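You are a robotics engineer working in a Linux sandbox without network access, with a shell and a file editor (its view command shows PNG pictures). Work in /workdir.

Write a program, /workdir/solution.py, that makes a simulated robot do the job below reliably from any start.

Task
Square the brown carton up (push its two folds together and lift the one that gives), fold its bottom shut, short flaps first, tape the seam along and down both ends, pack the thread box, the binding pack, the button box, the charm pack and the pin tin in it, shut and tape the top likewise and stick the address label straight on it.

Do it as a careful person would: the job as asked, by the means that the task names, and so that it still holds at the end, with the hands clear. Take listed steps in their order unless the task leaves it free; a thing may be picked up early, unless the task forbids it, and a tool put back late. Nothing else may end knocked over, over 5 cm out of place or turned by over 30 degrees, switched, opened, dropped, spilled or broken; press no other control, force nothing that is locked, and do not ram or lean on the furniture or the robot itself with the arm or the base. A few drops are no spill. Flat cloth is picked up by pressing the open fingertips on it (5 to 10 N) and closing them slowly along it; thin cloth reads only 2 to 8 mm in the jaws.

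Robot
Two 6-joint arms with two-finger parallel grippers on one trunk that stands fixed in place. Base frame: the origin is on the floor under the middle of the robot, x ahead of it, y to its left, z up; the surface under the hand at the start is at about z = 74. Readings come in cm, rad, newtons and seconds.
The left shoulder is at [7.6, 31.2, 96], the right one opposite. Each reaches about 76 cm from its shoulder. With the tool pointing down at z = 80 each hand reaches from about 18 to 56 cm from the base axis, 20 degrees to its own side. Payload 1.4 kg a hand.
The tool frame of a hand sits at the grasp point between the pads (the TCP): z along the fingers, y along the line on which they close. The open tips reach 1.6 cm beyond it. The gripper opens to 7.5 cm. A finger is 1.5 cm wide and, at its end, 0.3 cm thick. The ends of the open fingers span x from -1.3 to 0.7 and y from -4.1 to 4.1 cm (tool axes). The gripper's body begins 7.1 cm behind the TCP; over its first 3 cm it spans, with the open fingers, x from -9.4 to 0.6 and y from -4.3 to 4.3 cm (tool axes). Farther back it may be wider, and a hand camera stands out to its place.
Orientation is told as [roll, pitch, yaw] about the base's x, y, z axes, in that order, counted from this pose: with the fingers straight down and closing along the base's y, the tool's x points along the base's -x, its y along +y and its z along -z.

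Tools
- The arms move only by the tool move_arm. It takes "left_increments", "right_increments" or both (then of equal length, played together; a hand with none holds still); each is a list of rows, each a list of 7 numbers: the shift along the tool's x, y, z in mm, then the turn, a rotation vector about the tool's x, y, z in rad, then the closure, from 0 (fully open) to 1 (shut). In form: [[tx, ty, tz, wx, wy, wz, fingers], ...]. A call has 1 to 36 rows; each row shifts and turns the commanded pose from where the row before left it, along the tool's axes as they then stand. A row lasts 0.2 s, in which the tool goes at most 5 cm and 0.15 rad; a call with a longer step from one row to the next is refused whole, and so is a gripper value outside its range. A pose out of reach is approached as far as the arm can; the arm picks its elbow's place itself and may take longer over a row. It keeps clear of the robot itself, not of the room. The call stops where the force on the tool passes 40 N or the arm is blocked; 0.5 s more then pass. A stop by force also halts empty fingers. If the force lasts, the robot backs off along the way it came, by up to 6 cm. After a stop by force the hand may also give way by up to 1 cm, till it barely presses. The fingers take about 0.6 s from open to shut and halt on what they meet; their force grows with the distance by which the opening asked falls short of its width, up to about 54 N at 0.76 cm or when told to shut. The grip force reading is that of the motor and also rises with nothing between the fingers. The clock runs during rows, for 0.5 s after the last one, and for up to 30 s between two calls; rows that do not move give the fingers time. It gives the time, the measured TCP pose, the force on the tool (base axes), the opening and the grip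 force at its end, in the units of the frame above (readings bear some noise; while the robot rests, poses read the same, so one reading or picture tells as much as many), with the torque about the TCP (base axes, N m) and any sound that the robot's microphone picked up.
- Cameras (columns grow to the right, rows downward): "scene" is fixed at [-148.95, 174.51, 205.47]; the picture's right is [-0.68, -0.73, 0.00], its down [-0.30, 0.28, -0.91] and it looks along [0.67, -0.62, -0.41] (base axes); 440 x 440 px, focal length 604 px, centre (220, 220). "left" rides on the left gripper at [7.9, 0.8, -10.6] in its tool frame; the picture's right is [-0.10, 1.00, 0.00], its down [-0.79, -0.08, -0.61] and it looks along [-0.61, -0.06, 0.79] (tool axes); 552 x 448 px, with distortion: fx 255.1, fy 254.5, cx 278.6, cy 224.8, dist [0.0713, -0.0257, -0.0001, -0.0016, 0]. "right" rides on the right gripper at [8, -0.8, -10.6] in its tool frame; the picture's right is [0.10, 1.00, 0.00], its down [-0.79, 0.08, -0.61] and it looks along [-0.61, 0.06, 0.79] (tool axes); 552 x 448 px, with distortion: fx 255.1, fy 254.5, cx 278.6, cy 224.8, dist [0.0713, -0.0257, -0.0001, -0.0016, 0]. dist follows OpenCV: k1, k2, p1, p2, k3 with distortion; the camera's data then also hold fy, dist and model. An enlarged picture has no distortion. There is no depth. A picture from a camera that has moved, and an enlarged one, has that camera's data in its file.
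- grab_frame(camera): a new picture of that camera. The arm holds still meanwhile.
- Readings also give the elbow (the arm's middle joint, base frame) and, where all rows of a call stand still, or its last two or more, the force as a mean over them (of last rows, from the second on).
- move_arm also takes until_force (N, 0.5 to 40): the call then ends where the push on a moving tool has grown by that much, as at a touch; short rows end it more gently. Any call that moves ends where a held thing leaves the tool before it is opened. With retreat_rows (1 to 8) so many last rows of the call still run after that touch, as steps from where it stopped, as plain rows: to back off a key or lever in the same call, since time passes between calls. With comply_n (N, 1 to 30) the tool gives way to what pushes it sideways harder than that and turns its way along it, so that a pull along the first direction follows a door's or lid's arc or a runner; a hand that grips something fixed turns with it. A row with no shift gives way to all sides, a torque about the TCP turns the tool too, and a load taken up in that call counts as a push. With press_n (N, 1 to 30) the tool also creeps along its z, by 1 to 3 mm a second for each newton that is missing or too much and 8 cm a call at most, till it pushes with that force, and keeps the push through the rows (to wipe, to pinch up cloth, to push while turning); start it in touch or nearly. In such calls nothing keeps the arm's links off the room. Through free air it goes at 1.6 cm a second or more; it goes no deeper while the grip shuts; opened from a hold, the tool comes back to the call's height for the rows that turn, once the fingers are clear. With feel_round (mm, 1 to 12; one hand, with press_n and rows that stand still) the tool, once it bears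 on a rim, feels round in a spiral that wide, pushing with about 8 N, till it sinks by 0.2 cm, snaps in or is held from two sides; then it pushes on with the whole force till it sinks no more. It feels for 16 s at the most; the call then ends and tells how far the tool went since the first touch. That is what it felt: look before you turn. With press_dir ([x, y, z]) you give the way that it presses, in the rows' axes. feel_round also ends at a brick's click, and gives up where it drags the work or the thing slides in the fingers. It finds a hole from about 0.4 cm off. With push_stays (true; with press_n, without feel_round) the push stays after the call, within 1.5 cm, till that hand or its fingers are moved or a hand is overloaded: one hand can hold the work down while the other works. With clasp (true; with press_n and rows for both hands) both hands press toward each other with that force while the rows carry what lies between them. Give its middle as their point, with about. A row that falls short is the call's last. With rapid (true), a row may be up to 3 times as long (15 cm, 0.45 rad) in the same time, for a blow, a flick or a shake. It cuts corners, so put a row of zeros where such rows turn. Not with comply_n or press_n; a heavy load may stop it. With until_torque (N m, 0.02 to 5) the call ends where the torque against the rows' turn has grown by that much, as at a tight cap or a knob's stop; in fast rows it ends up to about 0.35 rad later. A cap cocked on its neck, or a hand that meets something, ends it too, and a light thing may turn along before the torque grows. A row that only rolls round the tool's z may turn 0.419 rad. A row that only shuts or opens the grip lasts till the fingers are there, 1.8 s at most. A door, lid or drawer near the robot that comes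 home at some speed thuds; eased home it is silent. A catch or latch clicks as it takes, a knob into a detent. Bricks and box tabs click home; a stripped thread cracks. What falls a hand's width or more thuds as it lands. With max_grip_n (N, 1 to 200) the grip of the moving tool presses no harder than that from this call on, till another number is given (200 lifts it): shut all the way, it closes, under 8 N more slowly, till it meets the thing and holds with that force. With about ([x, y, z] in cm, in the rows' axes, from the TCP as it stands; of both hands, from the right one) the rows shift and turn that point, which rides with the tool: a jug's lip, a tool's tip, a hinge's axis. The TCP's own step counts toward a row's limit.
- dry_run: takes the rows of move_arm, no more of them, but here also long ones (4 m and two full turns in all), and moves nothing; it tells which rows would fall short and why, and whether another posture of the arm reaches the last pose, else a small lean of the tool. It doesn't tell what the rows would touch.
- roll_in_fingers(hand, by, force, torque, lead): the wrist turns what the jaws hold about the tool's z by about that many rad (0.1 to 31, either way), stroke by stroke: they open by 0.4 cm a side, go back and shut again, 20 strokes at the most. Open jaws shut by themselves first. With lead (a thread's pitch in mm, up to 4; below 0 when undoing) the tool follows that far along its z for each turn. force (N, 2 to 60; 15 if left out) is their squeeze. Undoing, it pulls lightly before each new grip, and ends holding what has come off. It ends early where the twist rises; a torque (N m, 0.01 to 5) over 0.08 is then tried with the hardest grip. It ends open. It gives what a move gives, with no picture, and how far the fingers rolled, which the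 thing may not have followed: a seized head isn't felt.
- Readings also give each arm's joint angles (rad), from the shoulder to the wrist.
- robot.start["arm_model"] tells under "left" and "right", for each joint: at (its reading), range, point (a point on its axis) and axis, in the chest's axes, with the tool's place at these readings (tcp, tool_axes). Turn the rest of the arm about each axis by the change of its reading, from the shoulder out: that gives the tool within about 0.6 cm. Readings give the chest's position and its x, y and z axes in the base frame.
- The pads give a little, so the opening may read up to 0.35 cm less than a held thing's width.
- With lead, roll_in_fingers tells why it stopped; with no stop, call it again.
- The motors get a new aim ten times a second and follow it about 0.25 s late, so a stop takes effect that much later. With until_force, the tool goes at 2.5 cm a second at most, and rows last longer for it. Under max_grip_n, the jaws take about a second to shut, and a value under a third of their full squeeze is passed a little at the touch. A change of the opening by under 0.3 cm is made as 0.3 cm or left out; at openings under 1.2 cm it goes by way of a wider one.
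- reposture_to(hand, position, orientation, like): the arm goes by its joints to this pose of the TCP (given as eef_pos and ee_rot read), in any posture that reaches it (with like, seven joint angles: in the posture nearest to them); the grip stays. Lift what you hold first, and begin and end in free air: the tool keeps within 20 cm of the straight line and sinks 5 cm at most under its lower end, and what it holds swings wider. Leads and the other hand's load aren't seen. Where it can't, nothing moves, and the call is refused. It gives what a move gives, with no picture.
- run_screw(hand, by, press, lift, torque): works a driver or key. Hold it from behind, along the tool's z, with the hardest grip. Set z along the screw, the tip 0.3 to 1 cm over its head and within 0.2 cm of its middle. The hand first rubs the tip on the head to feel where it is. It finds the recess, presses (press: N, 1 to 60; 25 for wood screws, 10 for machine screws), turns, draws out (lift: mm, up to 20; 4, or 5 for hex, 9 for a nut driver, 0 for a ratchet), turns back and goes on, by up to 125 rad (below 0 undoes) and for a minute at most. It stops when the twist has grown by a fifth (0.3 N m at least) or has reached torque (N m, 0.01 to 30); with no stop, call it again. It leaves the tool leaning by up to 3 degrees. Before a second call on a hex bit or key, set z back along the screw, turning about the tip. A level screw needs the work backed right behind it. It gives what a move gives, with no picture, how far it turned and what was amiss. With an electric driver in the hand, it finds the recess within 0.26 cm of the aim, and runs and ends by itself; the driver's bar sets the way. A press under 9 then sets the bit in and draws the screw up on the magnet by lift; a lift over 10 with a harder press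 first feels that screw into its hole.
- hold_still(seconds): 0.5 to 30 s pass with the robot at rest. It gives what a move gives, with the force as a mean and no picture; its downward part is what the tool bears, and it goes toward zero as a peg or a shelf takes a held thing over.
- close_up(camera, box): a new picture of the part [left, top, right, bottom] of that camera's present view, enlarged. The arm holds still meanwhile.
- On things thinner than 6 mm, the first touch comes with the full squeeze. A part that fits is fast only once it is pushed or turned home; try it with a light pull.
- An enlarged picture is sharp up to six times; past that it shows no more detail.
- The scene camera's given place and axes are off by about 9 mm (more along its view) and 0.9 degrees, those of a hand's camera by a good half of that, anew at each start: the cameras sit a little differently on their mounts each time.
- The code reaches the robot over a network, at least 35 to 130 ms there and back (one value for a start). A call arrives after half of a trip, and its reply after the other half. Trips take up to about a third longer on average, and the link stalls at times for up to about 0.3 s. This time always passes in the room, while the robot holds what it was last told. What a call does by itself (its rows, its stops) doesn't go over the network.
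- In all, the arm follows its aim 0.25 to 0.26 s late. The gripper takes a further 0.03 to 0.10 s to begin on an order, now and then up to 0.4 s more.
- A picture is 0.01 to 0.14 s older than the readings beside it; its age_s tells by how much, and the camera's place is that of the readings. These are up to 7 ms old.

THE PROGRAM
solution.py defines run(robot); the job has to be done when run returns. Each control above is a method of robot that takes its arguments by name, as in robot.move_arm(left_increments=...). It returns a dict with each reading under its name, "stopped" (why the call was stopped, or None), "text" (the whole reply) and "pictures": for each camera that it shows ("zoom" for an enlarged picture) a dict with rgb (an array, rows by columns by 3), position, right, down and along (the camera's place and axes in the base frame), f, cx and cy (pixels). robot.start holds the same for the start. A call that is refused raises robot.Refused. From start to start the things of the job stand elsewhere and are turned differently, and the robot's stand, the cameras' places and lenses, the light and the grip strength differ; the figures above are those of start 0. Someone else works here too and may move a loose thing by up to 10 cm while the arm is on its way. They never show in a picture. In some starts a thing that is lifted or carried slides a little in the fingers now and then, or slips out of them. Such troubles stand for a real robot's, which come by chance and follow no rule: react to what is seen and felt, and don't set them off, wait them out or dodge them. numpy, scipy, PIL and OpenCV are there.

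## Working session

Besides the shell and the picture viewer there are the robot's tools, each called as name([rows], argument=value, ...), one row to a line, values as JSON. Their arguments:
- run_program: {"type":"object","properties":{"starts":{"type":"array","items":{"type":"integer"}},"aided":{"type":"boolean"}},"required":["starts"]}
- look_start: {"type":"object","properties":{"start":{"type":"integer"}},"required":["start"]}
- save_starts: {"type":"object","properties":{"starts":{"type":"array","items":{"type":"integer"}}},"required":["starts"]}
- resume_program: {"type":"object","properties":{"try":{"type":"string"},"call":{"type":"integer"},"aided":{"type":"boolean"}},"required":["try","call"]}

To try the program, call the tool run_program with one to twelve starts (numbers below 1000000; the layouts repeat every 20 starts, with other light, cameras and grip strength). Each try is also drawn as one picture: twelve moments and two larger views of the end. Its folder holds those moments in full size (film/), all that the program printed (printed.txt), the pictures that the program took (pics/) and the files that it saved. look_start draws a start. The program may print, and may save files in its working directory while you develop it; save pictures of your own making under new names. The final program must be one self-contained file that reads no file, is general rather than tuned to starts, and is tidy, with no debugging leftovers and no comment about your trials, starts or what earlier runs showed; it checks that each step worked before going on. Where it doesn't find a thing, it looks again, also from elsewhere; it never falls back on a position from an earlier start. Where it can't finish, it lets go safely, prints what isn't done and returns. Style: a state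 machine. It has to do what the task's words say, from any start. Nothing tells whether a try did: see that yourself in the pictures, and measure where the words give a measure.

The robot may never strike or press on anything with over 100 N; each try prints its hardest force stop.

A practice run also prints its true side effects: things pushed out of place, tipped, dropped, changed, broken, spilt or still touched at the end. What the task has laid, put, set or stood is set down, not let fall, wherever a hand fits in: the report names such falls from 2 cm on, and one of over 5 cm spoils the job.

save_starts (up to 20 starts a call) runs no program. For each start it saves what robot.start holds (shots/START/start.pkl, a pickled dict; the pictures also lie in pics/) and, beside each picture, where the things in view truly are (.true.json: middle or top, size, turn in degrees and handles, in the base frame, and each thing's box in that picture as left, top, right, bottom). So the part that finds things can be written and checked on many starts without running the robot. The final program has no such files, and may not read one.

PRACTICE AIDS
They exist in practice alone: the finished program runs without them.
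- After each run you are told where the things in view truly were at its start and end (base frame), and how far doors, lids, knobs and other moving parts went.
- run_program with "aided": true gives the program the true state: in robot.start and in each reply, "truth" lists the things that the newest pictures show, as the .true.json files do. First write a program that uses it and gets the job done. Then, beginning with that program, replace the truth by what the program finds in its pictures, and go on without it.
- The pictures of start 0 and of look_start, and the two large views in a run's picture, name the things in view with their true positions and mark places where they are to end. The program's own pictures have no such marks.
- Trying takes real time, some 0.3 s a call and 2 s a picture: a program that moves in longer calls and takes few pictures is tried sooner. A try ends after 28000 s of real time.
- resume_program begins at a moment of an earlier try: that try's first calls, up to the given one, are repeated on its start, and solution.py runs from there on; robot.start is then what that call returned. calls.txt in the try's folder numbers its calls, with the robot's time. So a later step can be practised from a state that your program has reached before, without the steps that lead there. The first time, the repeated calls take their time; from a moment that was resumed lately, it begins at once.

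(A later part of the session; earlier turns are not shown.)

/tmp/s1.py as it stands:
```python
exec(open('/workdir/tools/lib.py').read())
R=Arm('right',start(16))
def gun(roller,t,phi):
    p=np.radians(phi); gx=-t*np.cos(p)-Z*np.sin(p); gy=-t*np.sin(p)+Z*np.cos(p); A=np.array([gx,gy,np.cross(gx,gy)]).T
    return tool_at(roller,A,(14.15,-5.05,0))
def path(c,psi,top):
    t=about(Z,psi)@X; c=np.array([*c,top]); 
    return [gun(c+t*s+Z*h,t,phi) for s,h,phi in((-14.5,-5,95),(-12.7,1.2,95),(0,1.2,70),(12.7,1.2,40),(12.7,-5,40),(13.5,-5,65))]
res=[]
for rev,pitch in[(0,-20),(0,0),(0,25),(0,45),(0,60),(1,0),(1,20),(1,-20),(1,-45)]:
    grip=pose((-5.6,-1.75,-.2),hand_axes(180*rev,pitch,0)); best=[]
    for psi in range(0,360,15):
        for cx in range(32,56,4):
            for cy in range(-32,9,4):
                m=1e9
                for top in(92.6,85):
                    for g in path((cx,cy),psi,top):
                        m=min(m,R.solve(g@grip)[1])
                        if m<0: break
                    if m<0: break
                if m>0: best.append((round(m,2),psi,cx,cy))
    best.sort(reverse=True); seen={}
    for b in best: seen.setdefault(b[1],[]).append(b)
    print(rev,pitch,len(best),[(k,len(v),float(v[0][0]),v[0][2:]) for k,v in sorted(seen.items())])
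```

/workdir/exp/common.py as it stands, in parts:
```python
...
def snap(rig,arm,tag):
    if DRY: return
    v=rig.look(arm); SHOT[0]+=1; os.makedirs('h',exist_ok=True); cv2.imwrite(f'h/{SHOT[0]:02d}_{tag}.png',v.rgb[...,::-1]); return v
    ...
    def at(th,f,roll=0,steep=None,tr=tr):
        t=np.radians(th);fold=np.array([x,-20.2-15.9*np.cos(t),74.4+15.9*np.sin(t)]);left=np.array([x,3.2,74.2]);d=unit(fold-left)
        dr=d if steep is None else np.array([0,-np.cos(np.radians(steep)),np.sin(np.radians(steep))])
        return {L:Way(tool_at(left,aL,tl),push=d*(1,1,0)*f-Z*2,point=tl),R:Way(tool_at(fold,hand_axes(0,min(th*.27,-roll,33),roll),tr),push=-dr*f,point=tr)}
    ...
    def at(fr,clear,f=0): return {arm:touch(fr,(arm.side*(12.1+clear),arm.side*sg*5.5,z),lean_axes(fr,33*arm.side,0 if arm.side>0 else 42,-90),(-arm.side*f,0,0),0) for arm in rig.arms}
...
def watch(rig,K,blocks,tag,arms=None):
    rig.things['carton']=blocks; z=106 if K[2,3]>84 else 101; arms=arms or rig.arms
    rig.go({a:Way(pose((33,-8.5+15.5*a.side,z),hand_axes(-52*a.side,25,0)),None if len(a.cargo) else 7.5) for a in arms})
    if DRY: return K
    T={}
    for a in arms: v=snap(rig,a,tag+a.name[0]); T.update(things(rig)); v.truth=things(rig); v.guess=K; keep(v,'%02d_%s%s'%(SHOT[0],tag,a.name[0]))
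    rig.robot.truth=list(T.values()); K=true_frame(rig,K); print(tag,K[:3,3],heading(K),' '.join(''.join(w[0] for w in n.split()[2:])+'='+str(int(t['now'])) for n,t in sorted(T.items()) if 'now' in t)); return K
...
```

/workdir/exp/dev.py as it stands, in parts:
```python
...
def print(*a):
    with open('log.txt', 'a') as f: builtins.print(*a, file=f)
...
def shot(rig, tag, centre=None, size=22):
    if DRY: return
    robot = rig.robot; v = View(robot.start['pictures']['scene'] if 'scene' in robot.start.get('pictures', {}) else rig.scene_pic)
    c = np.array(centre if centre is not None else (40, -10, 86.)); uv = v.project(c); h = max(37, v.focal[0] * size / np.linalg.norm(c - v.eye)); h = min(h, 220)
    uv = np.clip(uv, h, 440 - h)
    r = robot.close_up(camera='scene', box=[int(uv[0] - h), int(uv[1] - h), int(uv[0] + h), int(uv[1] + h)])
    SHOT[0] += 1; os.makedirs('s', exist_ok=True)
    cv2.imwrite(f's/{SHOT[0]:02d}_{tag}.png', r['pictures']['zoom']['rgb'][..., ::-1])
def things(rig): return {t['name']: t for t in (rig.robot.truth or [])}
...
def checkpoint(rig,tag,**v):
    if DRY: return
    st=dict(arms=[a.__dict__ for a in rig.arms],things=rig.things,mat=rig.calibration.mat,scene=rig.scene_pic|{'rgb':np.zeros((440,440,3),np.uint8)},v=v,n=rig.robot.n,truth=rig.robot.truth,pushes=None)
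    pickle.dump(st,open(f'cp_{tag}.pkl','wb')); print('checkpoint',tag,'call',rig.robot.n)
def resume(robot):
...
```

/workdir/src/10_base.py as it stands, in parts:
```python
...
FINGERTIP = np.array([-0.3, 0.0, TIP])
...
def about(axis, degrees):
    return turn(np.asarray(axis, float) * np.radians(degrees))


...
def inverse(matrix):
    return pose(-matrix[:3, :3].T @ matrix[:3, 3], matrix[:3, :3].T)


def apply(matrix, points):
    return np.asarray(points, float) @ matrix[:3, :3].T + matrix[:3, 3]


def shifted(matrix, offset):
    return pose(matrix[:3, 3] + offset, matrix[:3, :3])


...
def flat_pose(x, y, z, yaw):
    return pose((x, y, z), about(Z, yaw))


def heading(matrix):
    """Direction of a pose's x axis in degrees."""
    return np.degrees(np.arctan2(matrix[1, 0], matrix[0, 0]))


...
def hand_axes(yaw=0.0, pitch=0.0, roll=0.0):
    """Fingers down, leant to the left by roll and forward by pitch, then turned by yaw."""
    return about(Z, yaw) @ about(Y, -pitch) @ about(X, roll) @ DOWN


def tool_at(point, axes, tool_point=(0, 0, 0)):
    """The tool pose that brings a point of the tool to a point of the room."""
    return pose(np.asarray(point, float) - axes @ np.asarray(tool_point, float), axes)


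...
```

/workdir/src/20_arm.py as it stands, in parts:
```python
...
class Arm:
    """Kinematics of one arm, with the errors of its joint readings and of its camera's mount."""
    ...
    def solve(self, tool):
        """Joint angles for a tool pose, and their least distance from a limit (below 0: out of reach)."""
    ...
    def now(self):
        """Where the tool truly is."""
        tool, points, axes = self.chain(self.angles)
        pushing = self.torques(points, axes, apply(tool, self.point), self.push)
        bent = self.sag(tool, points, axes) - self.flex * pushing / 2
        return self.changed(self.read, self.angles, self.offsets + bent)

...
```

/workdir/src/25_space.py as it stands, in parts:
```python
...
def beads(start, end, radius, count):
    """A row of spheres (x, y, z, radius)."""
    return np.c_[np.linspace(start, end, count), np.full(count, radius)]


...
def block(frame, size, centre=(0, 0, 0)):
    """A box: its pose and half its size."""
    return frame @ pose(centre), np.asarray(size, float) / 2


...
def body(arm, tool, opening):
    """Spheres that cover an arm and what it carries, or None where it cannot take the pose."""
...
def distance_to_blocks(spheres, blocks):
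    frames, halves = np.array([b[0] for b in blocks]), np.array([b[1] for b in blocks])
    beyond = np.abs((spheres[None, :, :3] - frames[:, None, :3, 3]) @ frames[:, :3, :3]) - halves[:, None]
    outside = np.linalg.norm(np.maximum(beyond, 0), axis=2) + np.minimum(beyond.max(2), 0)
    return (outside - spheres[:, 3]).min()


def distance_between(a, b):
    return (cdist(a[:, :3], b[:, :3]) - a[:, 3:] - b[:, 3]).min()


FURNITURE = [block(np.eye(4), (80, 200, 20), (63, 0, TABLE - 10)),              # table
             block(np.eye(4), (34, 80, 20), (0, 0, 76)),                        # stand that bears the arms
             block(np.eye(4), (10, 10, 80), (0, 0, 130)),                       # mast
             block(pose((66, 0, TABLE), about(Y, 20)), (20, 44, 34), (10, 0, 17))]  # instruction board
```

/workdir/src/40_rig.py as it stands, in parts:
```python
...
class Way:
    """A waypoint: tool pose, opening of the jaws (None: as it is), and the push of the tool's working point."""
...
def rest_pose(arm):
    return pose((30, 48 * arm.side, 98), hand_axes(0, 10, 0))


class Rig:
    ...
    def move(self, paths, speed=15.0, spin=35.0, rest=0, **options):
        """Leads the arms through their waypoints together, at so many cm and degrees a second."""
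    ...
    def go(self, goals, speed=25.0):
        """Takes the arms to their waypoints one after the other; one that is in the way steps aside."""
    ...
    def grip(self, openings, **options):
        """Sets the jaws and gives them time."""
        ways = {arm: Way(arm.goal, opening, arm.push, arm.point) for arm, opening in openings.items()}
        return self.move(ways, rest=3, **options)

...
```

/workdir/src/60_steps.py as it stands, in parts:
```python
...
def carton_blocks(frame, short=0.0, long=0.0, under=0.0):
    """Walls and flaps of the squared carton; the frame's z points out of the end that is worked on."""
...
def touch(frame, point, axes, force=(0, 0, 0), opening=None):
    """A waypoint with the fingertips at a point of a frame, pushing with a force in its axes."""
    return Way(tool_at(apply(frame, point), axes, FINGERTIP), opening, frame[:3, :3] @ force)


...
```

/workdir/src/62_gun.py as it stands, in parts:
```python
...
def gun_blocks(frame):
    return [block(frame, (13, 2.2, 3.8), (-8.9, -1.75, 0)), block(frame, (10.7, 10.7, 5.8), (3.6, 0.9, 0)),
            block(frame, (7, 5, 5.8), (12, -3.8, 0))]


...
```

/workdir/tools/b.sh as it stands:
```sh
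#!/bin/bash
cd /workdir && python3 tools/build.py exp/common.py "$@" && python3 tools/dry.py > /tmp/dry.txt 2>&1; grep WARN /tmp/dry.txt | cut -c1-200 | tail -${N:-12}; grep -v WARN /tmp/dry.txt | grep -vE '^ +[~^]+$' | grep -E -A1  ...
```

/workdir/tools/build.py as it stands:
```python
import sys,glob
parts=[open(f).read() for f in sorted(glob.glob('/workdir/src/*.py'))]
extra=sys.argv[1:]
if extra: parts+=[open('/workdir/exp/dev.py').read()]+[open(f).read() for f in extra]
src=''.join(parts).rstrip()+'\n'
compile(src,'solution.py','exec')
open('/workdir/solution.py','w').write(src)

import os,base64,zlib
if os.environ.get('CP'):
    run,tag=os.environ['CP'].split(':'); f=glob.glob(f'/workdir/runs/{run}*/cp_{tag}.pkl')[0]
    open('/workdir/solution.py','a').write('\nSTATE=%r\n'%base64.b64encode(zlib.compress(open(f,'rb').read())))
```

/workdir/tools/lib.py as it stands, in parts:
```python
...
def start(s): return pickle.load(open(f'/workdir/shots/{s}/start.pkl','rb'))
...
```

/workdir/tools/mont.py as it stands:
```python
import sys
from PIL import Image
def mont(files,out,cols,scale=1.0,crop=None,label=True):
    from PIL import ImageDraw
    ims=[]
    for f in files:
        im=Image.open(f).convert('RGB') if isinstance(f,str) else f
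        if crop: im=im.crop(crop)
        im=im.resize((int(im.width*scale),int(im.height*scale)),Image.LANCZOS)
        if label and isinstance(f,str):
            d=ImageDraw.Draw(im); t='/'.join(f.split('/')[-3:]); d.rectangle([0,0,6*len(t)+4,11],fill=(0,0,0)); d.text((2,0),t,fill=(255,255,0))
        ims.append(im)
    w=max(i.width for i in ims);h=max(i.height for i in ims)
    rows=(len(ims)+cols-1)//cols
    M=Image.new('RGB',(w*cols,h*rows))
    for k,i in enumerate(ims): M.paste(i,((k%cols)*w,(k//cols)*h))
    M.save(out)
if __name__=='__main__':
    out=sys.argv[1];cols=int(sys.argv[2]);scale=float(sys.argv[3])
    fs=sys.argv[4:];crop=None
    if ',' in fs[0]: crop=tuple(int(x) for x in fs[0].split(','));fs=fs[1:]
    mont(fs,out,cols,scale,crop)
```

View /workdir/v/a.png

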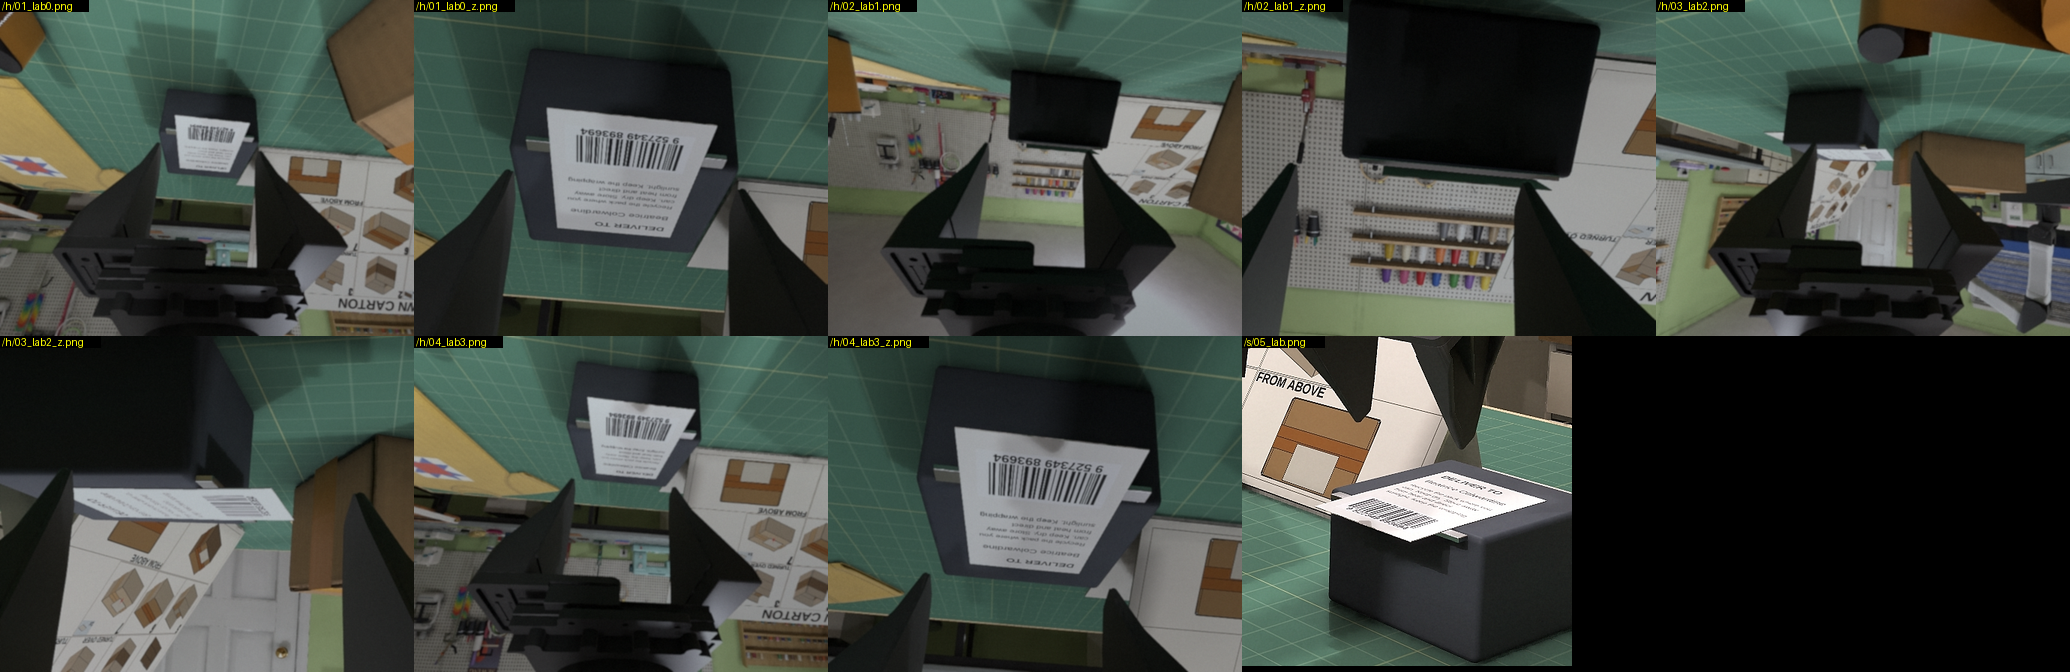

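```bash
cd /workdir && grep -o '"name": "goal[^}]*}' start0/pics/000_scene.true.json shots/16/pics/*scene*.true.json | head; cat > exp/s27.py <<'EOF'
exec(open('/workdir/tools/lib.py').read())
S=start(16); L=Arm('left',S); R=Arm('right',S)
def pinch(F,dip,side,x=-4.3,h=0): return F@tool_at((x,0,h),about(Y,dip)@np.array([side*Y,side*Z,X]).T,FINGERTIP)
K=flat_pose(43,-7.8,79.2,151); B=carton_blocks(K,90,90,90); gun=gun_blocks(flat_pose(38,-55,76.9,40)); gunh=gun_blocks(flat_pose(44.9,-47,76.9,0))
for side in(1,-1):
  for dip in(0,10,20,30):
    out=[]
    for x,y,a in((59.9,-31,0),(57.5,-28.7,-24),(62.3,-32.8,9),(62.3,-28.7,-24),(57.5,-32.8,9)):
        T=pinch(flat_pose(x,y,81.5,a),dip,side); q,m=R.solve(T); Sx=body(R,T,3)
        out.append('%.2f'%m+('' if Sx is None else ' %.1f %.1f %.1f'%(distance_to_blocks(Sx,FURNITURE),distance_to_blocks(Sx,B),distance_to_blocks(Sx,gunh))))
    print('pick',side,dip,' | '.join(out))
  for dip in(20,27,35,45):
    out=[]
    for hd in(143,151,158):
      for y in(3.9,-3.9):
        K2=flat_pose(43,-7.8,79.2,hd); T=pinch(K2@flat_pose(0,y,5.28,180),dip,side,h=.6); q,m=R.solve(T); Sx=body(R,T,0)
        out.append('%.2f'%m+('' if Sx is None else ' %.1f %.1f'%(distance_to_blocks(Sx,FURNITURE),distance_to_blocks(Sx[np.linalg.norm(Sx[:,:3]-T[:3,3],axis=1)>3],carton_blocks(K2,90,90,90)))))
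    print('put',side,dip,' | '.join(out))
EOF
python3 exp/s27.py
```

```text
pick 1 0 -0.35 | -0.42 | -0.17 | -0.23 | -0.35
pick 1 10 -0.05 | -0.07 | 0.13 4.7 5.5 -1.1 | 0.10 4.7 -1.4 8.5 | -0.04
pick 1 20 0.30 5.9 2.0 0.8 | 0.25 5.9 -1.3 8.7 | 0.47 5.9 5.3 0.3 | 0.26 5.9 -1.3 8.7 | 0.34 5.9 7.6 0.3
pick 1 30 0.56 6.1 2.6 1.9 | 0.16 6.1 0.8 8.9 | 0.71 6.1 5.4 1.7 | 0.17 6.1 0.8 8.9 | 0.71 6.1 7.6 1.7
put 1 20 -0.63 | -0.71 | -1.07 | -1.07 | -0.62 | -0.71
put 1 27 -0.79 | -0.84 | -1.01 | -1.02 | -0.66 | -0.75
put 1 35 -0.92 | -0.95 | -0.95 | -0.97 | -0.67 | -0.75
put 1 45 -1.04 | -1.05 | -0.87 | -0.92 | -0.64 | -0.74
pick -1 0 -0.36 | -0.20 | -0.28 | -0.03 | -0.48
pick -1 10 -0.07 | 0.18 4.7 -2.7 10.6 | 0.01 | 0.32 4.7 -3.3 9.6 | -0.17
pick -1 20 0.29 5.9 1.6 4.9 | 0.58 5.9 -1.5 11.1 | 0.36 5.9 4.9 4.9 | 0.69 5.9 -1.4 10.4 | 0.20 5.9 6.0 4.9
pick -1 30 0.53 6.1 1.7 6.9 | 0.88 6.1 -1.7 11.7 | 0.38 6.1 4.9 5.5 | 0.91 6.1 -1.0 11.3 | 0.38 6.1 6.0 5.5
put -1 20 0.34 4.5 0.7 | 0.22 8.5 0.7 | 0.31 4.7 0.7 | 0.31 7.4 0.7 | 0.34 4.9 0.7 | 0.33 6.8 0.7
put -1 27 0.45 5.9 1.2 | 0.33 9.0 1.2 | 0.44 6.2 1.2 | 0.44 7.7 1.2 | 0.46 6.6 1.2 | 0.45 7.2 1.2
put -1 35 0.58 7.6 1.7 | 0.39 9.3 1.7 | 0.58 7.9 1.7 | 0.58 8.2 1.7 | 0.60 8.4 1.7 | 0.59 7.9 1.7
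put -1 45 0.66 9.6 2.2 | 0.41 10.1 2.2 | 0.76 10.1 2.2 | 0.66 9.2 2.2 | 0.78 10.6 2.2 | 0.77 8.9 2.2grep: start0/pics/000_scene.true.json: No such file or directory
```

```bash
cd /workdir && cat >> exp/common.py <<'EOF'
def pinch(F,dip,x=-4.3,h=0,y=0): return F@tool_at((x,y,h),about(Y,dip)@np.array([-Y,-Z,X]).T,FINGERTIP)
def lab(rig,tag,c,s=12,arm=None):
    shot(rig,tag,c,s); t=things(rig).get('address label'); R=rig.right
    print(rig.robot.n,tag,t and {k:v for k,v in t.items() if k not in('name','box')},'tip',apply(R.now(),FINGERTIP).round(1),R.force,R.opening)
    if arm: snap(rig,arm,tag)
EOF
cat > exp/e31.py <<'EOF'
def run(robot):
    rig,v=resume(robot); L,R=rig.arms; K=v['K']; F=flat_pose(59.9,-31,81.5,0); c=np.array((56,-31,83))
    rig.things['feeder']=[block(F,(11.8,12,7.5),(2.6,0,-3.8))]
    rig.go({L:rest_pose(L)})
    rig.go({R:Way(pinch(F,22,-8.5),3)}); rig.move({R:pinch(F,22)},speed=4,rest=1); lab(rig,'at',c,10,R)
    rig.grip({R:0}); lab(rig,'shut',c,10,R)
    for i,(x,h) in enumerate(((-4.3,1.5),(-4.3,3.5),(-4.3,6),(-4.3,9),(-6,13))):
        rig.move({R:pinch(F,22,x,h)},speed=4,rest=1); lab(rig,'up%d'%i,c+(0,0,h/2),12,R if i in(2,4) else None)
    checkpoint(rig,'held',K=K)
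EOF
CP=055:closed tools/b.sh exp/e31.py; grep 'no way' /tmp/dry/log.txt | cut -c1-200
```

```text
dry ok, t=25
```

resume_program(try="055_start16", call=415, aided=true)

```text
start 16: the program ran to its end; ended at 827 s after 21 calls; force stops 0; side effects: kit label is still touched; picture: runs/057_start16/film.png
truly, at the start (base frame, cm): brown carton middle [39.5, -8.5, 74.2], turned -90.0 degrees; thread box middle [56.0, 25.0, 76.1], turned -90.0 degrees; brown carton inside top [35.0, -8.5, 82.3], turned -90.0 degrees; binding pack middle [47.0, 25.0, 75.6], turned -90.0 degrees; button box middle [38.0, 26.0, 75.9], turned -90.0 degrees; charm pack middle [53.0, 14.3, 75.8], turned -90.0 degrees; pin tin middle [41.0, 14.5, 75.7], turned -90.0 degrees; address label middle [59.9, -31.0, 81.5], turned -90.0 degrees; brown carton front bottom flap middle [30.4, -8.5, 74.2], turned to 0.0 degrees (shut 90.0, open 0.0); brown carton left bottom flap middle [30.8, -5.0, 74.8], turned to 0.0 degrees (shut 90.0, open 0.0); brown carton left wall middle [39.5, -5.0, 74.8], turned to 2.0 degrees (shut 90.0, open 0.0); brown carton back bottom flap middle [30.4, -24.5, 75.1], turned to 0.0 degrees (shut 90.0, open 0.0); order board middle [47.0, 20.5, 74.3], turned -90.0 degrees; brown carton back wall middle [39.5, -24.5, 75.1], turned to 178.0 degrees (shut 90.0, open 0.0); brown carton right bottom flap middle [30.8, -28.0, 74.5], turned to -0.0 degrees (shut 90.0, open 0.0); brown carton right wall middle [39.5, -28.0, 74.5], turned to 2.0 degrees (shut 90.0, open 0.0)
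truly, at the end (base frame, cm): brown carton middle [46.9, -0.6, 79.2], turned -27.0 degrees; charm pack middle [55.2, 20.5, 75.8], turned -90.0 degrees; address label middle [57.6, -31.1, 91.7], turned -89.0 degrees; label feeder middle [62.5, -31.0, 77.7], turned -90.0 degrees; brown carton right top flap middle [50.0, -11.4, 83.9], turned to 90.0 degrees (shut 90.0, open 0.0); brown carton right wall middle [53.6, -13.2, 79.2], turned to 89.8 degrees (shut 90.0, open 0.0); brown carton back top flap middle [41.4, -11.6, 84.3], turned to 90.2 degrees (shut 90.0, open 0.0); brown carton back wall middle [39.5, -15.2, 79.2], turned to 90.2 degrees (shut 90.0, open 0.0); brown carton front top flap middle [45.1, -4.2, 84.3], turned to 90.3 degrees (shut 90.0, open 0.0); red tape gun middle [38.0, -54.7, 76.9], turned 40.0 degrees; brown carton back bottom flap middle [41.4, -11.6, 74.2], turned to 90.0 degrees (shut 90.0, open 0.0); brown carton left top flap middle [36.4, -4.5, 83.9], turned to 90.0 degrees (shut 90.0, open 0.0); brown carton left wall middle [32.8, -2.6, 79.2], turned to 89.8 degrees (shut 90.0, open 0.0); order board middle [47.2, 20.5, 74.3], turned -90.0 degrees; carton leaflet middle [78.0, 0.0, 87.3], turned -90.0 degrees
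truly, parts that move: brown carton front bottom flap turns from 90 (shut) to 0 (open) degrees: 0 at the start, 0 to 0 on the way, 0 at the end; brown carton left bottom flap turns from 90 (shut) to 0 (open) degrees: 0 at the start, 0 to 0 on the way, 0 at the end; brown carton left wall turns from 90 (shut) to 0 (open) degrees: 2 at the start, 2 to 89.8 on the way, 89.8 at the end; brown carton back bottom flap turns from 90 (shut) to 0 (open) degrees: 0 at the start, 0 to 90 on the way, 90 at the end; brown carton back wall turns from 90 (shut) to 0 (open) degrees: 178 at the start, 90.2 to 178 on the way, 90.2 at the end; brown carton right bottom flap turns from 90 (shut) to 0 (open) degrees: -0 at the start, -0 to -0 on the way, -0 at the end; brown carton right wall turns from 90 (shut) to 0 (open) degrees: 2 at the start, 2 to 89.8 on the way, 89.8 at the end; brown carton left top flap turns from 90 (shut) to 0 (open) degrees: 90 at the start, 90 to 90 on the way, 90 at the end
```

```bash
cd /workdir && D=$(ls -td runs/*/ | head -1); cat $D/log.txt; python3 tools/mont.py v/a.png 6 0.6 $D/s/*.png $D/h/*.png
```

```text
420 at {'centre': [59.9, -31.0, 81.5], 'size': [7.6, 11.4, 0.0], 'yaw': -90.0, 'tilt': 0, 'foot_top_z': [81.4, 81.6]} tip [ 55.5 -31.1  81.8] [-1.2  0.  -0.9] 3.03
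423 shut {'centre': [60.1, -31.0, 82.2], 'size': [7.6, 11.4, 0.0], 'yaw': -90.0, 'tilt': 0, 'foot_top_z': [81.5, 82.9]} tip [ 55.7 -31.1  82.6] [-2.04  0.22  1.61] 0.03
426 up0 {'centre': [60.1, -31.0, 82.6], 'size': [7.6, 11.4, 0.0], 'yaw': -90.0, 'tilt': 10, 'foot_top_z': [81.5, 83.8]} tip [ 55.8 -31.1  83.5] [ 1.2 -0.3 -0.3] 0.03
428 up1 {'centre': [59.8, -31.0, 83.4], 'size': [7.6, 11.4, 0.0], 'yaw': -89.0, 'tilt': 20, 'foot_top_z': [81.5, 85.3]} tip [ 55.6 -31.1  85. ] [ 0.4  0.2 -1.7] 0.03
430 up2 {'centre': [59.1, -31.0, 84.6], 'size': [7.6, 11.4, 0.0], 'yaw': -89.0, 'tilt': 36, 'foot_top_z': [81.5, 87.7]} tip [ 55.5 -31.2  87.4] [ 1.5 -0.4 -3.1] 0.03
433 up3 {'centre': [58.9, -31.0, 87.4], 'size': [7.6, 11.4, 0.0], 'yaw': -89.0, 'tilt': 37, 'foot_top_z': [84.3, 90.6]} tip [ 55.3 -31.1  90.3] [ 0.6 -0.1 -1.1] 0.03
435 up4 {'centre': [57.6, -31.1, 91.7], 'size': [7.6, 11.4, 0.0], 'yaw': -89.0, 'tilt': 36, 'foot_top_z': [88.6, 94.8]} tip [ 54.  -31.1  94.5] [ 0.9 -0.3  0.4] 0.03
checkpoint held call 436
```

View /workdir/v/a.png

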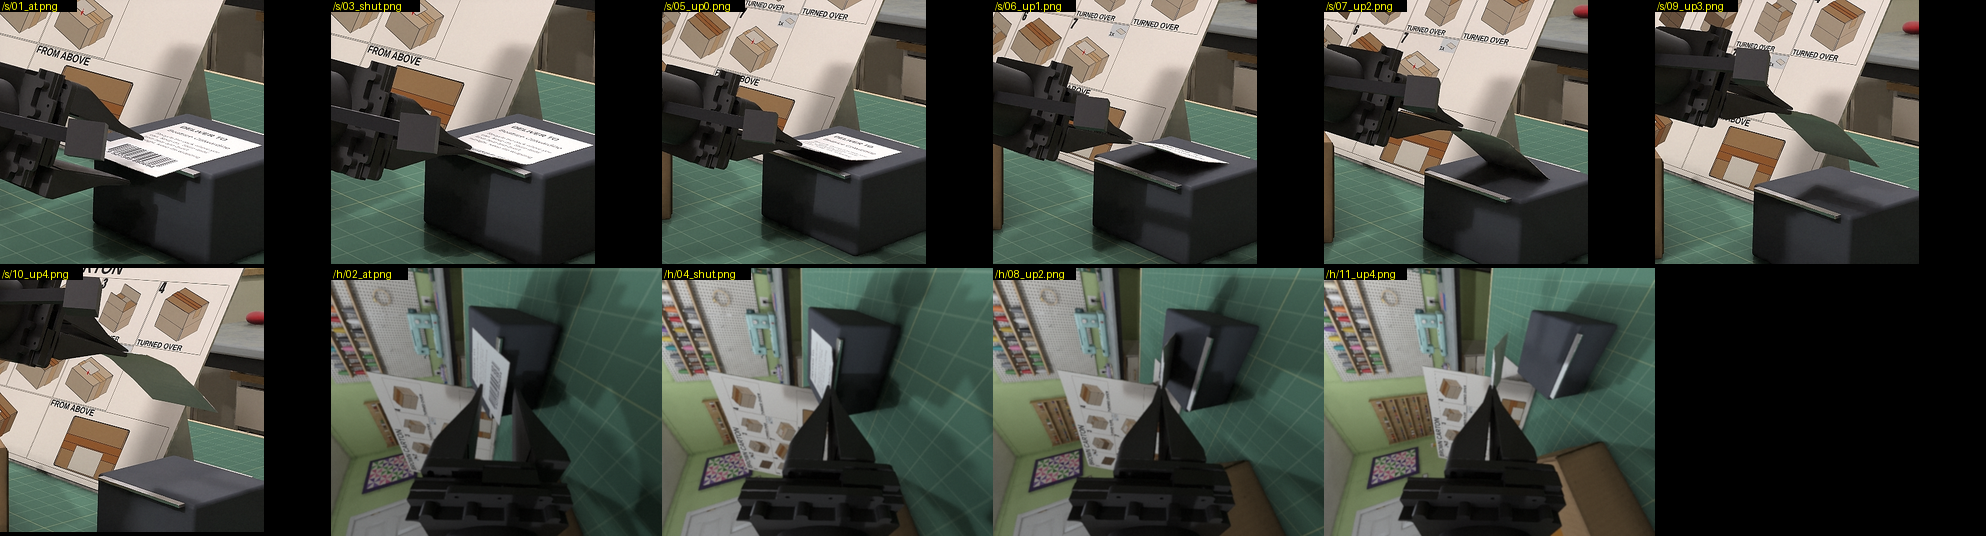

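```bash
cd /workdir && cat > exp/s28.py <<'EOF'
exec(open('/workdir/exp/s25.py').read().split('for name,steps')[0]); R.cargo=np.zeros((0,4))
def pinch(F,dip,x=-4.3,h=0,y=0): return F@tool_at((x,y,h),about(Y,dip)@np.array([-Y,-Z,X]).T,FINGERTIP)
Gs=[flat_pose(43,-7.8,79.2,h)@flat_pose(0,3.9,5.28,180) for h in(145,156)]
B=[np.vstack([body(R,pinch(G,22,x,.6),1.5) for x in(-4.55,-8)]) for G in Gs]
for x,both in((2,1),(-.5,1),(0,0)):
  def f(p,show=False):
    out=[]
    for G,b in zip(Gs,B):
      for xx in((x,) if both else(-5.5,5.5)):
        t=touch(G,(xx,0,0),G[:3,:3]@hand_axes(*p)).tool; q,m=L.solve(t); Sx=body(L,t,0 if both else 6)
        if Sx is None: return 10-m
        out+=[m*15,distance_between(Sx,b) if both else 20,distance_to_blocks(Sx,FURNITURE)]
    if show: print(x,both,np.round(p,1),np.round(out,1))
    return -min(out)
  r=de(f,[(-180,180),(-25,25),(-20,20)] if both else [(-3,3),(0,30),(-.1,.1)],seed=1,maxiter=20,popsize=10,polish=False); f(r.x,True)
EOF
python3 exp/s28.py
```

```text
2 1 [ 80.8 -12.8 -18.3] [ 7.2  4.  10.3  4.2  4.  10.3]
-0.5 1 [ 87.9 -24.5  -6. ] [ 6.5  3.  10.2  3.2  3.  10.2]
0 0 [-3.  30.  -0.1] [16.5 20.   7.7  4.6 20.  10.1 15.3 20.   6.5  2.8 20.  10.1]
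```

```bash
cd /workdir && cat > exp/e32.py <<'EOF'
def run(robot):
    rig,v=resume(robot); L,R=rig.arms; K=v['K']; G=K@flat_pose(0,3.9,5.28,180); c=G[:3,3]+Z
    R.cargo=np.vstack([beads((-.3+y,0,2),(-.3+y,-2.5,11.5),1,5) for y in(-3,0,3)]); print(apply(R.goal,R.cargo[:,:3])[4])
    def held(a): a=np.radians(a); return pinch(G,22,5.7-10.25*np.cos(a),10.25*np.sin(a))
    rig.go({R:shifted(held(35),4*Z)},speed=12); rig.things.pop('carton'); R.cargo=np.zeros((0,4))
    for a in(35,25,12,3.5):
        rig.move({R:held(a)},speed=3,rest=1); lab(rig,'a%d'%a,c,11)
    ax=G[:3,:3]@hand_axes(80,-13,-18); at=lambda x,y,h,f=0: touch(G,(x,y,h),ax,(0,0,-f),0)
    rig.things['carton']=carton_blocks(K,90,90,90); rig.go({L:at(2,0,3)}); rig.things.pop('carton'); rig.move({L:[at(2,0,.3),at(2,0,.3,10)]},speed=4); lab(rig,'pressed',c,11)
    rig.move({R:Way(held(4),1.2)},rest=2); lab(rig,'open',c,11)
    for x in(-5.3,-6.5,-9):
        rig.move({R:pinch(G,22,x,1)},speed=3); lab(rig,'out',c,11)
    rig.move({R:pinch(G,22,-12,5)}); rig.things['carton']=carton_blocks(K,90,90,90); rig.go({R:rest_pose(R)}); checkpoint(rig,'free',K=K); print(things(rig)['brown carton'])
    for y in(0,2.7,-2.7):
        rig.move({L:[Way(L.goal),shifted(L.goal,1.5*Z),at(4.8,y,1.5),at(4.8,y,.3,7),at(-5,y,.3,7)]},speed=4); lab(rig,'rub',c,11); print(things(rig)['brown carton']['centre'])
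    rig.move({L:[Way(L.goal),shifted(L.goal,3*Z)]}); K=watch(rig,K,carton_blocks(K,90,90,90),'done'); lab(rig,'done',c,11); t=things(rig)['address label']; print(apply(inverse(K),t['centre']),t['yaw']-heading(K))
EOF
CP=057:held tools/b.sh exp/e32.py; grep 'no way' /tmp/dry/log.txt | cut -c1-200; head -3 /tmp/dry/log.txt | cut -c1-100
```

```text
dry ok, t=76
[ 64.02 -28.    93.11]
438 a35 {'centre': [57.6, -31.1, 91.7], 'size': [7.6, 11.4, 0.0], 'yaw': -89.0, 'tilt': 36, 'foot_to
439 a25 {'centre': [57.6, -31.1, 91.7], 'size': [7.6, 11.4, 0.0], 'yaw': -89.0, 'tilt': 36, 'foot_to
```

```bash
cd /workdir && sed -i 's/(-.3+y,-2.5,11.5)/(-.3+y,2.5,11.5)/' exp/e32.py && CP=057:held tools/b.sh exp/e32.py; grep 'no way' /tmp/dry/log.txt | cut -c1-200
```

```text
    f=Fake(); G['run'](f); print('dry ok, t=%.0f'%f.t)
  File "solution.py", line 1148, in run
    rig.move({R:pinch(G,22,-12,5)}); rig.things['carton']=carton_blocks(K,90,90,90); rig.go({R:rest_pose(R)}); checkpoint(rig,'free',K=K); print(things(rig)['brown carton'])
--
Trouble: no free way for the right hand
   no way right from ({'feeder': 33.0, 'items': 16.5, 'gun': 40.5, 'carton': 4.4, 'room': 4.3}, 3.7) to ({'feeder': 30.7, 'items': 56.2, 'gun': 17.0, 'carton': 33.9, 'room': 18.0}, 28.0)
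```

resume_program(try="057_start16", call=436, aided=true)

```text
start 16: the program crashed; ended at 859 s after 22 calls; force stops 0; side effects: kit label is still touched; picture: runs/058_start16/film.png
truly, at the start (base frame, cm): brown carton middle [39.5, -8.5, 74.2], turned -90.0 degrees; thread box middle [56.0, 25.0, 76.1], turned -90.0 degrees; brown carton inside top [35.0, -8.5, 82.3], turned -90.0 degrees; binding pack middle [47.0, 25.0, 75.6], turned -90.0 degrees; button box middle [38.0, 26.0, 75.9], turned -90.0 degrees; charm pack middle [53.0, 14.3, 75.8], turned -90.0 degrees; pin tin middle [41.0, 14.5, 75.7], turned -90.0 degrees; address label middle [59.9, -31.0, 81.5], turned -90.0 degrees; brown carton front bottom flap middle [30.4, -8.5, 74.2], turned to 0.0 degrees (shut 90.0, open 0.0); brown carton left bottom flap middle [30.8, -5.0, 74.8], turned to 0.0 degrees (shut 90.0, open 0.0); brown carton left wall middle [39.5, -5.0, 74.8], turned to 2.0 degrees (shut 90.0, open 0.0); brown carton back bottom flap middle [30.4, -24.5, 75.1], turned to 0.0 degrees (shut 90.0, open 0.0); order board middle [47.0, 20.5, 74.3], turned -90.0 degrees; brown carton back wall middle [39.5, -24.5, 75.1], turned to 178.0 degrees (shut 90.0, open 0.0); brown carton right bottom flap middle [30.8, -28.0, 74.5], turned to -0.0 degrees (shut 90.0, open 0.0); brown carton right wall middle [39.5, -28.0, 74.5], turned to 2.0 degrees (shut 90.0, open 0.0)
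truly, at the end (base frame, cm): brown carton middle [47.0, -0.6, 79.2], turned -27.0 degrees; charm pack middle [55.2, 20.5, 75.8], turned -90.0 degrees; address label middle [41.8, -12.0, 84.6], turned -117.0 degrees; brown carton back top flap middle [41.4, -11.6, 84.3], turned to 90.2 degrees (shut 90.0, open 0.0); brown carton right top flap middle [50.1, -11.4, 83.9], turned to 89.9 degrees (shut 90.0, open 0.0); brown carton back wall middle [39.6, -15.2, 79.2], turned to 90.2 degrees (shut 90.0, open 0.0); brown carton front top flap middle [45.1, -4.2, 84.3], turned to 90.2 degrees (shut 90.0, open 0.0); brown carton left top flap middle [36.5, -4.5, 83.9], turned to 89.9 degrees (shut 90.0, open 0.0); brown carton left wall middle [32.8, -2.7, 79.2], turned to 89.8 degrees (shut 90.0, open 0.0); brown carton back bottom flap middle [41.4, -11.6, 74.2], turned to 90.0 degrees (shut 90.0, open 0.0); brown carton right wall middle [53.7, -13.2, 79.2], turned to 89.8 degrees (shut 90.0, open 0.0); label feeder middle [62.5, -31.0, 77.7], turned -90.0 degrees; order board middle [47.2, 20.5, 74.3], turned -90.0 degrees; carton leaflet middle [78.0, 0.0, 87.3], turned -90.0 degrees; small design board middle [42.5, -21.0, 45.8], turned -90.0 degrees; red tape gun middle [38.0, -54.7, 76.9], turned 40.0 degrees
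truly, parts that move: brown carton front bottom flap turns from 90 (shut) to 0 (open) degrees: 0 at the start, 0 to 0 on the way, 0 at the end; brown carton left bottom flap turns from 90 (shut) to 0 (open) degrees: 0 at the start, 0 to 0 on the way, 0 at the end; brown carton left wall turns from 90 (shut) to 0 (open) degrees: 2 at the start, 2 to 89.8 on the way, 89.8 at the end; brown carton back bottom flap turns from 90 (shut) to 0 (open) degrees: 0 at the start, 0 to 90 on the way, 90 at the end; brown carton back wall turns from 90 (shut) to 0 (open) degrees: 178 at the start, 90.2 to 178 on the way, 90.2 at the end; brown carton right bottom flap turns from 90 (shut) to 0 (open) degrees: -0 at the start, -0 to -0 on the way, -0 at the end; brown carton right wall turns from 90 (shut) to 0 (open) degrees: 2 at the start, 2 to 89.8 on the way, 89.8 at the end; brown carton left top flap turns from 90 (shut) to 0 (open) degrees: 90 at the start, 89.9 to 90 on the way, 89.9 at the end
Traceback (most recent call last):
  File "solution.py", line 1148, in run
    rig.move({R:pinch(G,22,-12,5)}); rig.things['carton']=carton_blocks(K,90,90,90); rig.go({R:rest_pose(R)}); checkpoint(rig,'free',K=K); print(things(rig)['brown carton'])
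                                                                                     ~~~~~~^^^^^^^^^^^^^^^^^^
  File "solution.py", line 706, in go
    raise Trouble("no free way for the %s hand" % next(iter(waiting)).name)
<run_path>.Trouble: no free way for the right hand
```

```bash
cd /workdir && D=$(ls -td runs/*/ | head -1); cat $D/log.txt | sed "s/'size': .7.6, 11.4, 0.0.,//"; python3 tools/mont.py v/a.png 5 0.7 $D/s/*.png $D/h/*.png
```

```text
[ 62.14 -28.    88.47]
439 a35 {'centre': [42.5, -12.0, 88.0],  'yaw': -116.0, 'tilt': 36, 'foot_top_z': [84.9, 91.0]} tip [ 39.1 -10.1  90.5] [ 0.  -0.2  1. ] 0.03
441 a25 {'centre': [42.3, -12.2, 86.9],  'yaw': -117.0, 'tilt': 27, 'foot_top_z': [84.5, 89.4]} tip [38.4 -9.9 88.8] [-0.3 -2.3 -0.2] 0.03
443 a12 {'centre': [41.8, -12.1, 85.8],  'yaw': -117.0, 'tilt': 13, 'foot_top_z': [84.5, 87.2]} tip [37.7 -9.6 86.7] [ 0.1  1.9 -1.6] 0.03
445 a3 {'centre': [41.9, -12.0, 85.2],  'yaw': -117.0, 'tilt': 0, 'foot_top_z': [84.5, 85.9]} tip [37.6 -9.5 85.4] [-1.   1.   0.5] 0.03
449 pressed {'centre': [41.9, -12.0, 85.2],  'yaw': -117.0, 'tilt': 0, 'foot_top_z': [84.5, 85.9]} tip [37.6 -9.5 85.4] [0.5 0.5 0.9] 0.03
451 open {'centre': [41.8, -12.0, 85.0],  'yaw': -117.0, 'tilt': 0, 'foot_top_z': [84.5, 85.5]} tip [37.6 -9.5 85.4] [ 0.46  0.69 -0.22] 1.22
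453 out {'centre': [41.8, -12.0, 84.7],  'yaw': -117.0, 'tilt': 0, 'foot_top_z': [84.5, 84.9]} tip [36.7 -9.2 85.6] [ 1.  -1.2 -0.2] 1.22
455 out {'centre': [41.8, -12.0, 84.7],  'yaw': -117.0, 'tilt': 0, 'foot_top_z': [84.5, 84.9]} tip [35.6 -8.7 85.7] [ 0.3 -3.1  0.9] 1.22
457 out {'centre': [41.8, -12.0, 84.7],  'yaw': -117.0, 'tilt': 0, 'foot_top_z': [84.5, 84.9]} tip [33.6 -7.5 85.7] [ 0.  -1.8  0.4] 1.22
   no way right from ({'feeder': 33.0, 'items': 16.5, 'gun': 40.5, 'carton': 4.4, 'room': 4.3}, 3.7) to ({'feeder': 30.7, 'items': 56.2, 'gun': 17.0, 'carton': 33.9, 'room': 18.0}, 28.0)Traceback (most recent call last):
  File "/workdir/tools/mont.py", line 22, in <module>
    mont(fs,out,cols,scale,crop)
    ~~~~^^^^^^^^^^^^^^^^^^^^^^^^
  File "/workdir/tools/mont.py", line 7, in mont
    im=Image.open(f).convert('RGB') if isinstance(f,str) else f
       ~~~~~~~~~~^^^
    fp = builtins.open(filename, "rb")
FileNotFoundError: [Errno 2] No such file or directory: 'runs/058_start16//h/*.png'
```

View /workdir/v/a.png

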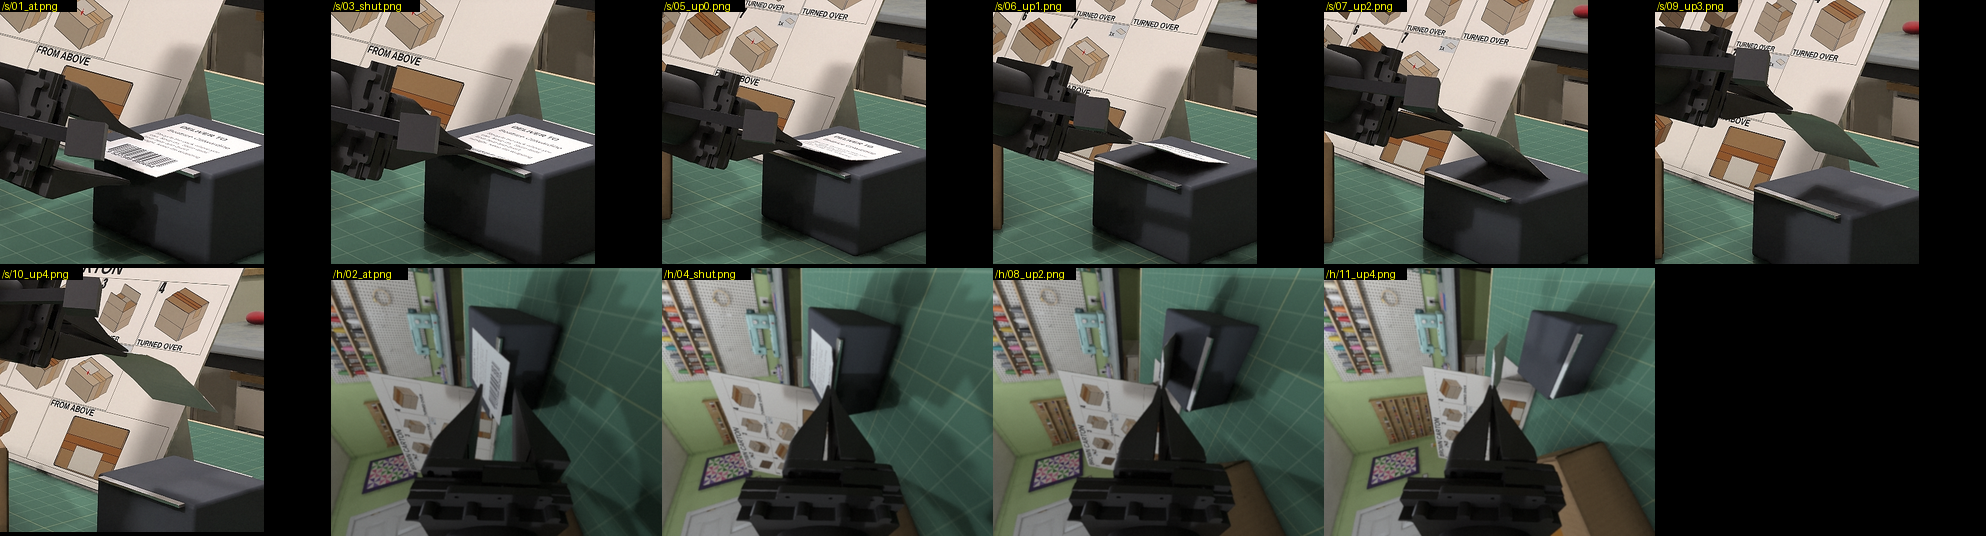

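```bash
cd /workdir && python3 - <<'EOF'
s=open('exp/e32.py').read()
s=s.replace("rig.go({R:rest_pose(R)}); checkpoint","rig.move({L:[Way(L.goal),shifted(L.goal,3*Z)]}); rig.go({L:rest_pose(L),R:rest_pose(R)}); rig.go({L:at(4.8,0,1.5)}); checkpoint").replace("; lab(rig,'a%d'%a,c,11)","").replace("; lab(rig,'out',c,11)","")
open('exp/e32.py','w').write(s)
EOF
CP=057:held tools/b.sh exp/e32.py; grep 'no way' /tmp/dry/log.txt | cut -c1-200
```

```text
dry ok, t=85
```

resume_program(try="057_start16", call=436, aided=true)

```text
start 16: the program ran to its end; ended at 919 s after 36 calls; force stops 0; side effects: kit carton left is still touched; picture: runs/059_start16/film.png
truly, at the start (base frame, cm): brown carton middle [39.5, -8.5, 74.2], turned -90.0 degrees; thread box middle [56.0, 25.0, 76.1], turned -90.0 degrees; brown carton inside top [35.0, -8.5, 82.3], turned -90.0 degrees; binding pack middle [47.0, 25.0, 75.6], turned -90.0 degrees; button box middle [38.0, 26.0, 75.9], turned -90.0 degrees; charm pack middle [53.0, 14.3, 75.8], turned -90.0 degrees; pin tin middle [41.0, 14.5, 75.7], turned -90.0 degrees; address label middle [59.9, -31.0, 81.5], turned -90.0 degrees; brown carton front bottom flap middle [30.4, -8.5, 74.2], turned to 0.0 degrees (shut 90.0, open 0.0); brown carton left bottom flap middle [30.8, -5.0, 74.8], turned to 0.0 degrees (shut 90.0, open 0.0); brown carton left wall middle [39.5, -5.0, 74.8], turned to 2.0 degrees (shut 90.0, open 0.0); brown carton back bottom flap middle [30.4, -24.5, 75.1], turned to 0.0 degrees (shut 90.0, open 0.0); order board middle [47.0, 20.5, 74.3], turned -90.0 degrees; brown carton back wall middle [39.5, -24.5, 75.1], turned to 178.0 degrees (shut 90.0, open 0.0); brown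 carton right bottom flap middle [30.8, -28.0, 74.5], turned to -0.0 degrees (shut 90.0, open 0.0); brown carton right wall middle [39.5, -28.0, 74.5], turned to 2.0 degrees (shut 90.0, open 0.0)
truly, at the end (base frame, cm): brown carton middle [34.2, 6.8, 79.3], turned -30.0 degrees; charm pack middle [55.2, 20.5, 75.8], turned -90.0 degrees; address label middle [28.4, -4.3, 84.6], turned -119.0 degrees; brown carton front top flap middle [32.2, 3.3, 84.3], turned to 90.1 degrees (shut 90.0, open 0.0); brown carton left top flap middle [23.5, 3.5, 83.9], turned to 89.8 degrees (shut 90.0, open 0.0); brown carton back top flap middle [28.2, -3.9, 84.3], turned to 90.1 degrees (shut 90.0, open 0.0); brown carton right top flap middle [36.8, -4.0, 83.9], turned to 89.8 degrees (shut 90.0, open 0.0); brown carton left wall middle [20.0, 5.5, 79.2], turned to 89.8 degrees (shut 90.0, open 0.0); brown carton back wall middle [26.2, -7.4, 79.2], turned to 90.2 degrees (shut 90.0, open 0.0); brown carton right wall middle [40.3, -6.1, 79.2], turned to 89.8 degrees (shut 90.0, open 0.0); brown carton back bottom flap middle [28.2, -3.9, 74.2], turned to 90.0 degrees (shut 90.0, open 0.0); order board middle [47.2, 20.5, 74.3], turned -90.0 degrees; red tape gun middle [38.0, -54.7, 76.9], turned 40.0 degrees; label feeder middle [62.5, -31.0, 77.7], turned -90.0 degrees
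truly, parts that move: brown carton front bottom flap turns from 90 (shut) to 0 (open) degrees: 0 at the start, 0 to 0 on the way, 0 at the end; brown carton left bottom flap turns from 90 (shut) to 0 (open) degrees: 0 at the start, 0 to 0 on the way, 0 at the end; brown carton left wall turns from 90 (shut) to 0 (open) degrees: 2 at the start, 2 to 89.8 on the way, 89.8 at the end; brown carton back bottom flap turns from 90 (shut) to 0 (open) degrees: 0 at the start, 0 to 90 on the way, 90 at the end; brown carton back wall turns from 90 (shut) to 0 (open) degrees: 178 at the start, 90.2 to 178 on the way, 90.2 at the end; brown carton right bottom flap turns from 90 (shut) to 0 (open) degrees: -0 at the start, -0 to -0 on the way, -0 at the end; brown carton right wall turns from 90 (shut) to 0 (open) degrees: 2 at the start, 2 to 89.8 on the way, 89.8 at the end; brown carton right top flap turns from 90 (shut) to 0 (open) degrees: 90 at the start, 89.8 to 90 on the way, 89.8 at the end
```

```bash
cd /workdir && D=$(ls -td runs/*/ | head -1); cat $D/log.txt | sed "s/'size': .7.6, 11.4, 0.0.,//" | cut -c1-200; python3 tools/mont.py v/a.png 4 0.8 $D/s/*.png $D/h/*.png
```

```text
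[ 62.14 -28.    88.47]
445 pressed {'centre': [41.8, -12.0, 85.2],  'yaw': -117.0, 'tilt': 0, 'foot_top_z': [84.5, 85.9]} tip [37.5 -9.5 85.4] [ 0.3 -1.   0.3] 0.03
447 open {'centre': [41.8, -12.0, 84.8],  'yaw': -117.0, 'tilt': 0, 'foot_top_z': [84.5, 85.1]} tip [37.5 -9.5 85.2] [ 0.79  1.35 -0.42] 1.22
checkpoint free call 456
{'name': 'brown carton', 'centre': [47.0, -0.6, 79.2], 'size': [23.0, 10.1, 0.4], 'yaw': -27.0, 'tilt': 90, 'foot_top_z': [74.2, 84.3]}
458 rub {'centre': [35.7, -8.4, 84.5],  'yaw': -119.0, 'tilt': 0, 'foot_top_z': [84.5, 84.6]} tip [ 30.5 -48.   96.6] [0.3 0.  0. ] 1.22
[41.4, 2.7, 79.2]
461 rub {'centre': [29.2, -4.8, 84.5],  'yaw': -119.0, 'tilt': 0, 'foot_top_z': [84.4, 84.6]} tip [ 30.5 -48.   96.6] [-0.2  0.7 -0.8] 1.22
[34.9, 6.3, 79.2]
464 rub {'centre': [28.5, -3.8, 84.7],  'yaw': -116.0, 'tilt': 1, 'foot_top_z': [84.6, 84.8]} tip [ 30.6 -48.   96.6] [ 1.4 -0.5  0.1] 1.22
[33.7, 7.6, 79.4]
done [30.11 -0.28 79.3 ] 150.0 bbf=90 btf=90 bw=90 ftf=90 ltf=89 lw=89 rtf=89 rw=89
472 done {'centre': [28.4, -4.3, 84.6],  'yaw': -119.0, 'tilt': 0, 'foot_top_z': [84.5, 84.6]} tip [ 33.6 -23.2  99.7] [ 0.34 -0.32  0.18] 7.48
[-0.53  4.34  5.3 ] -269.0
```

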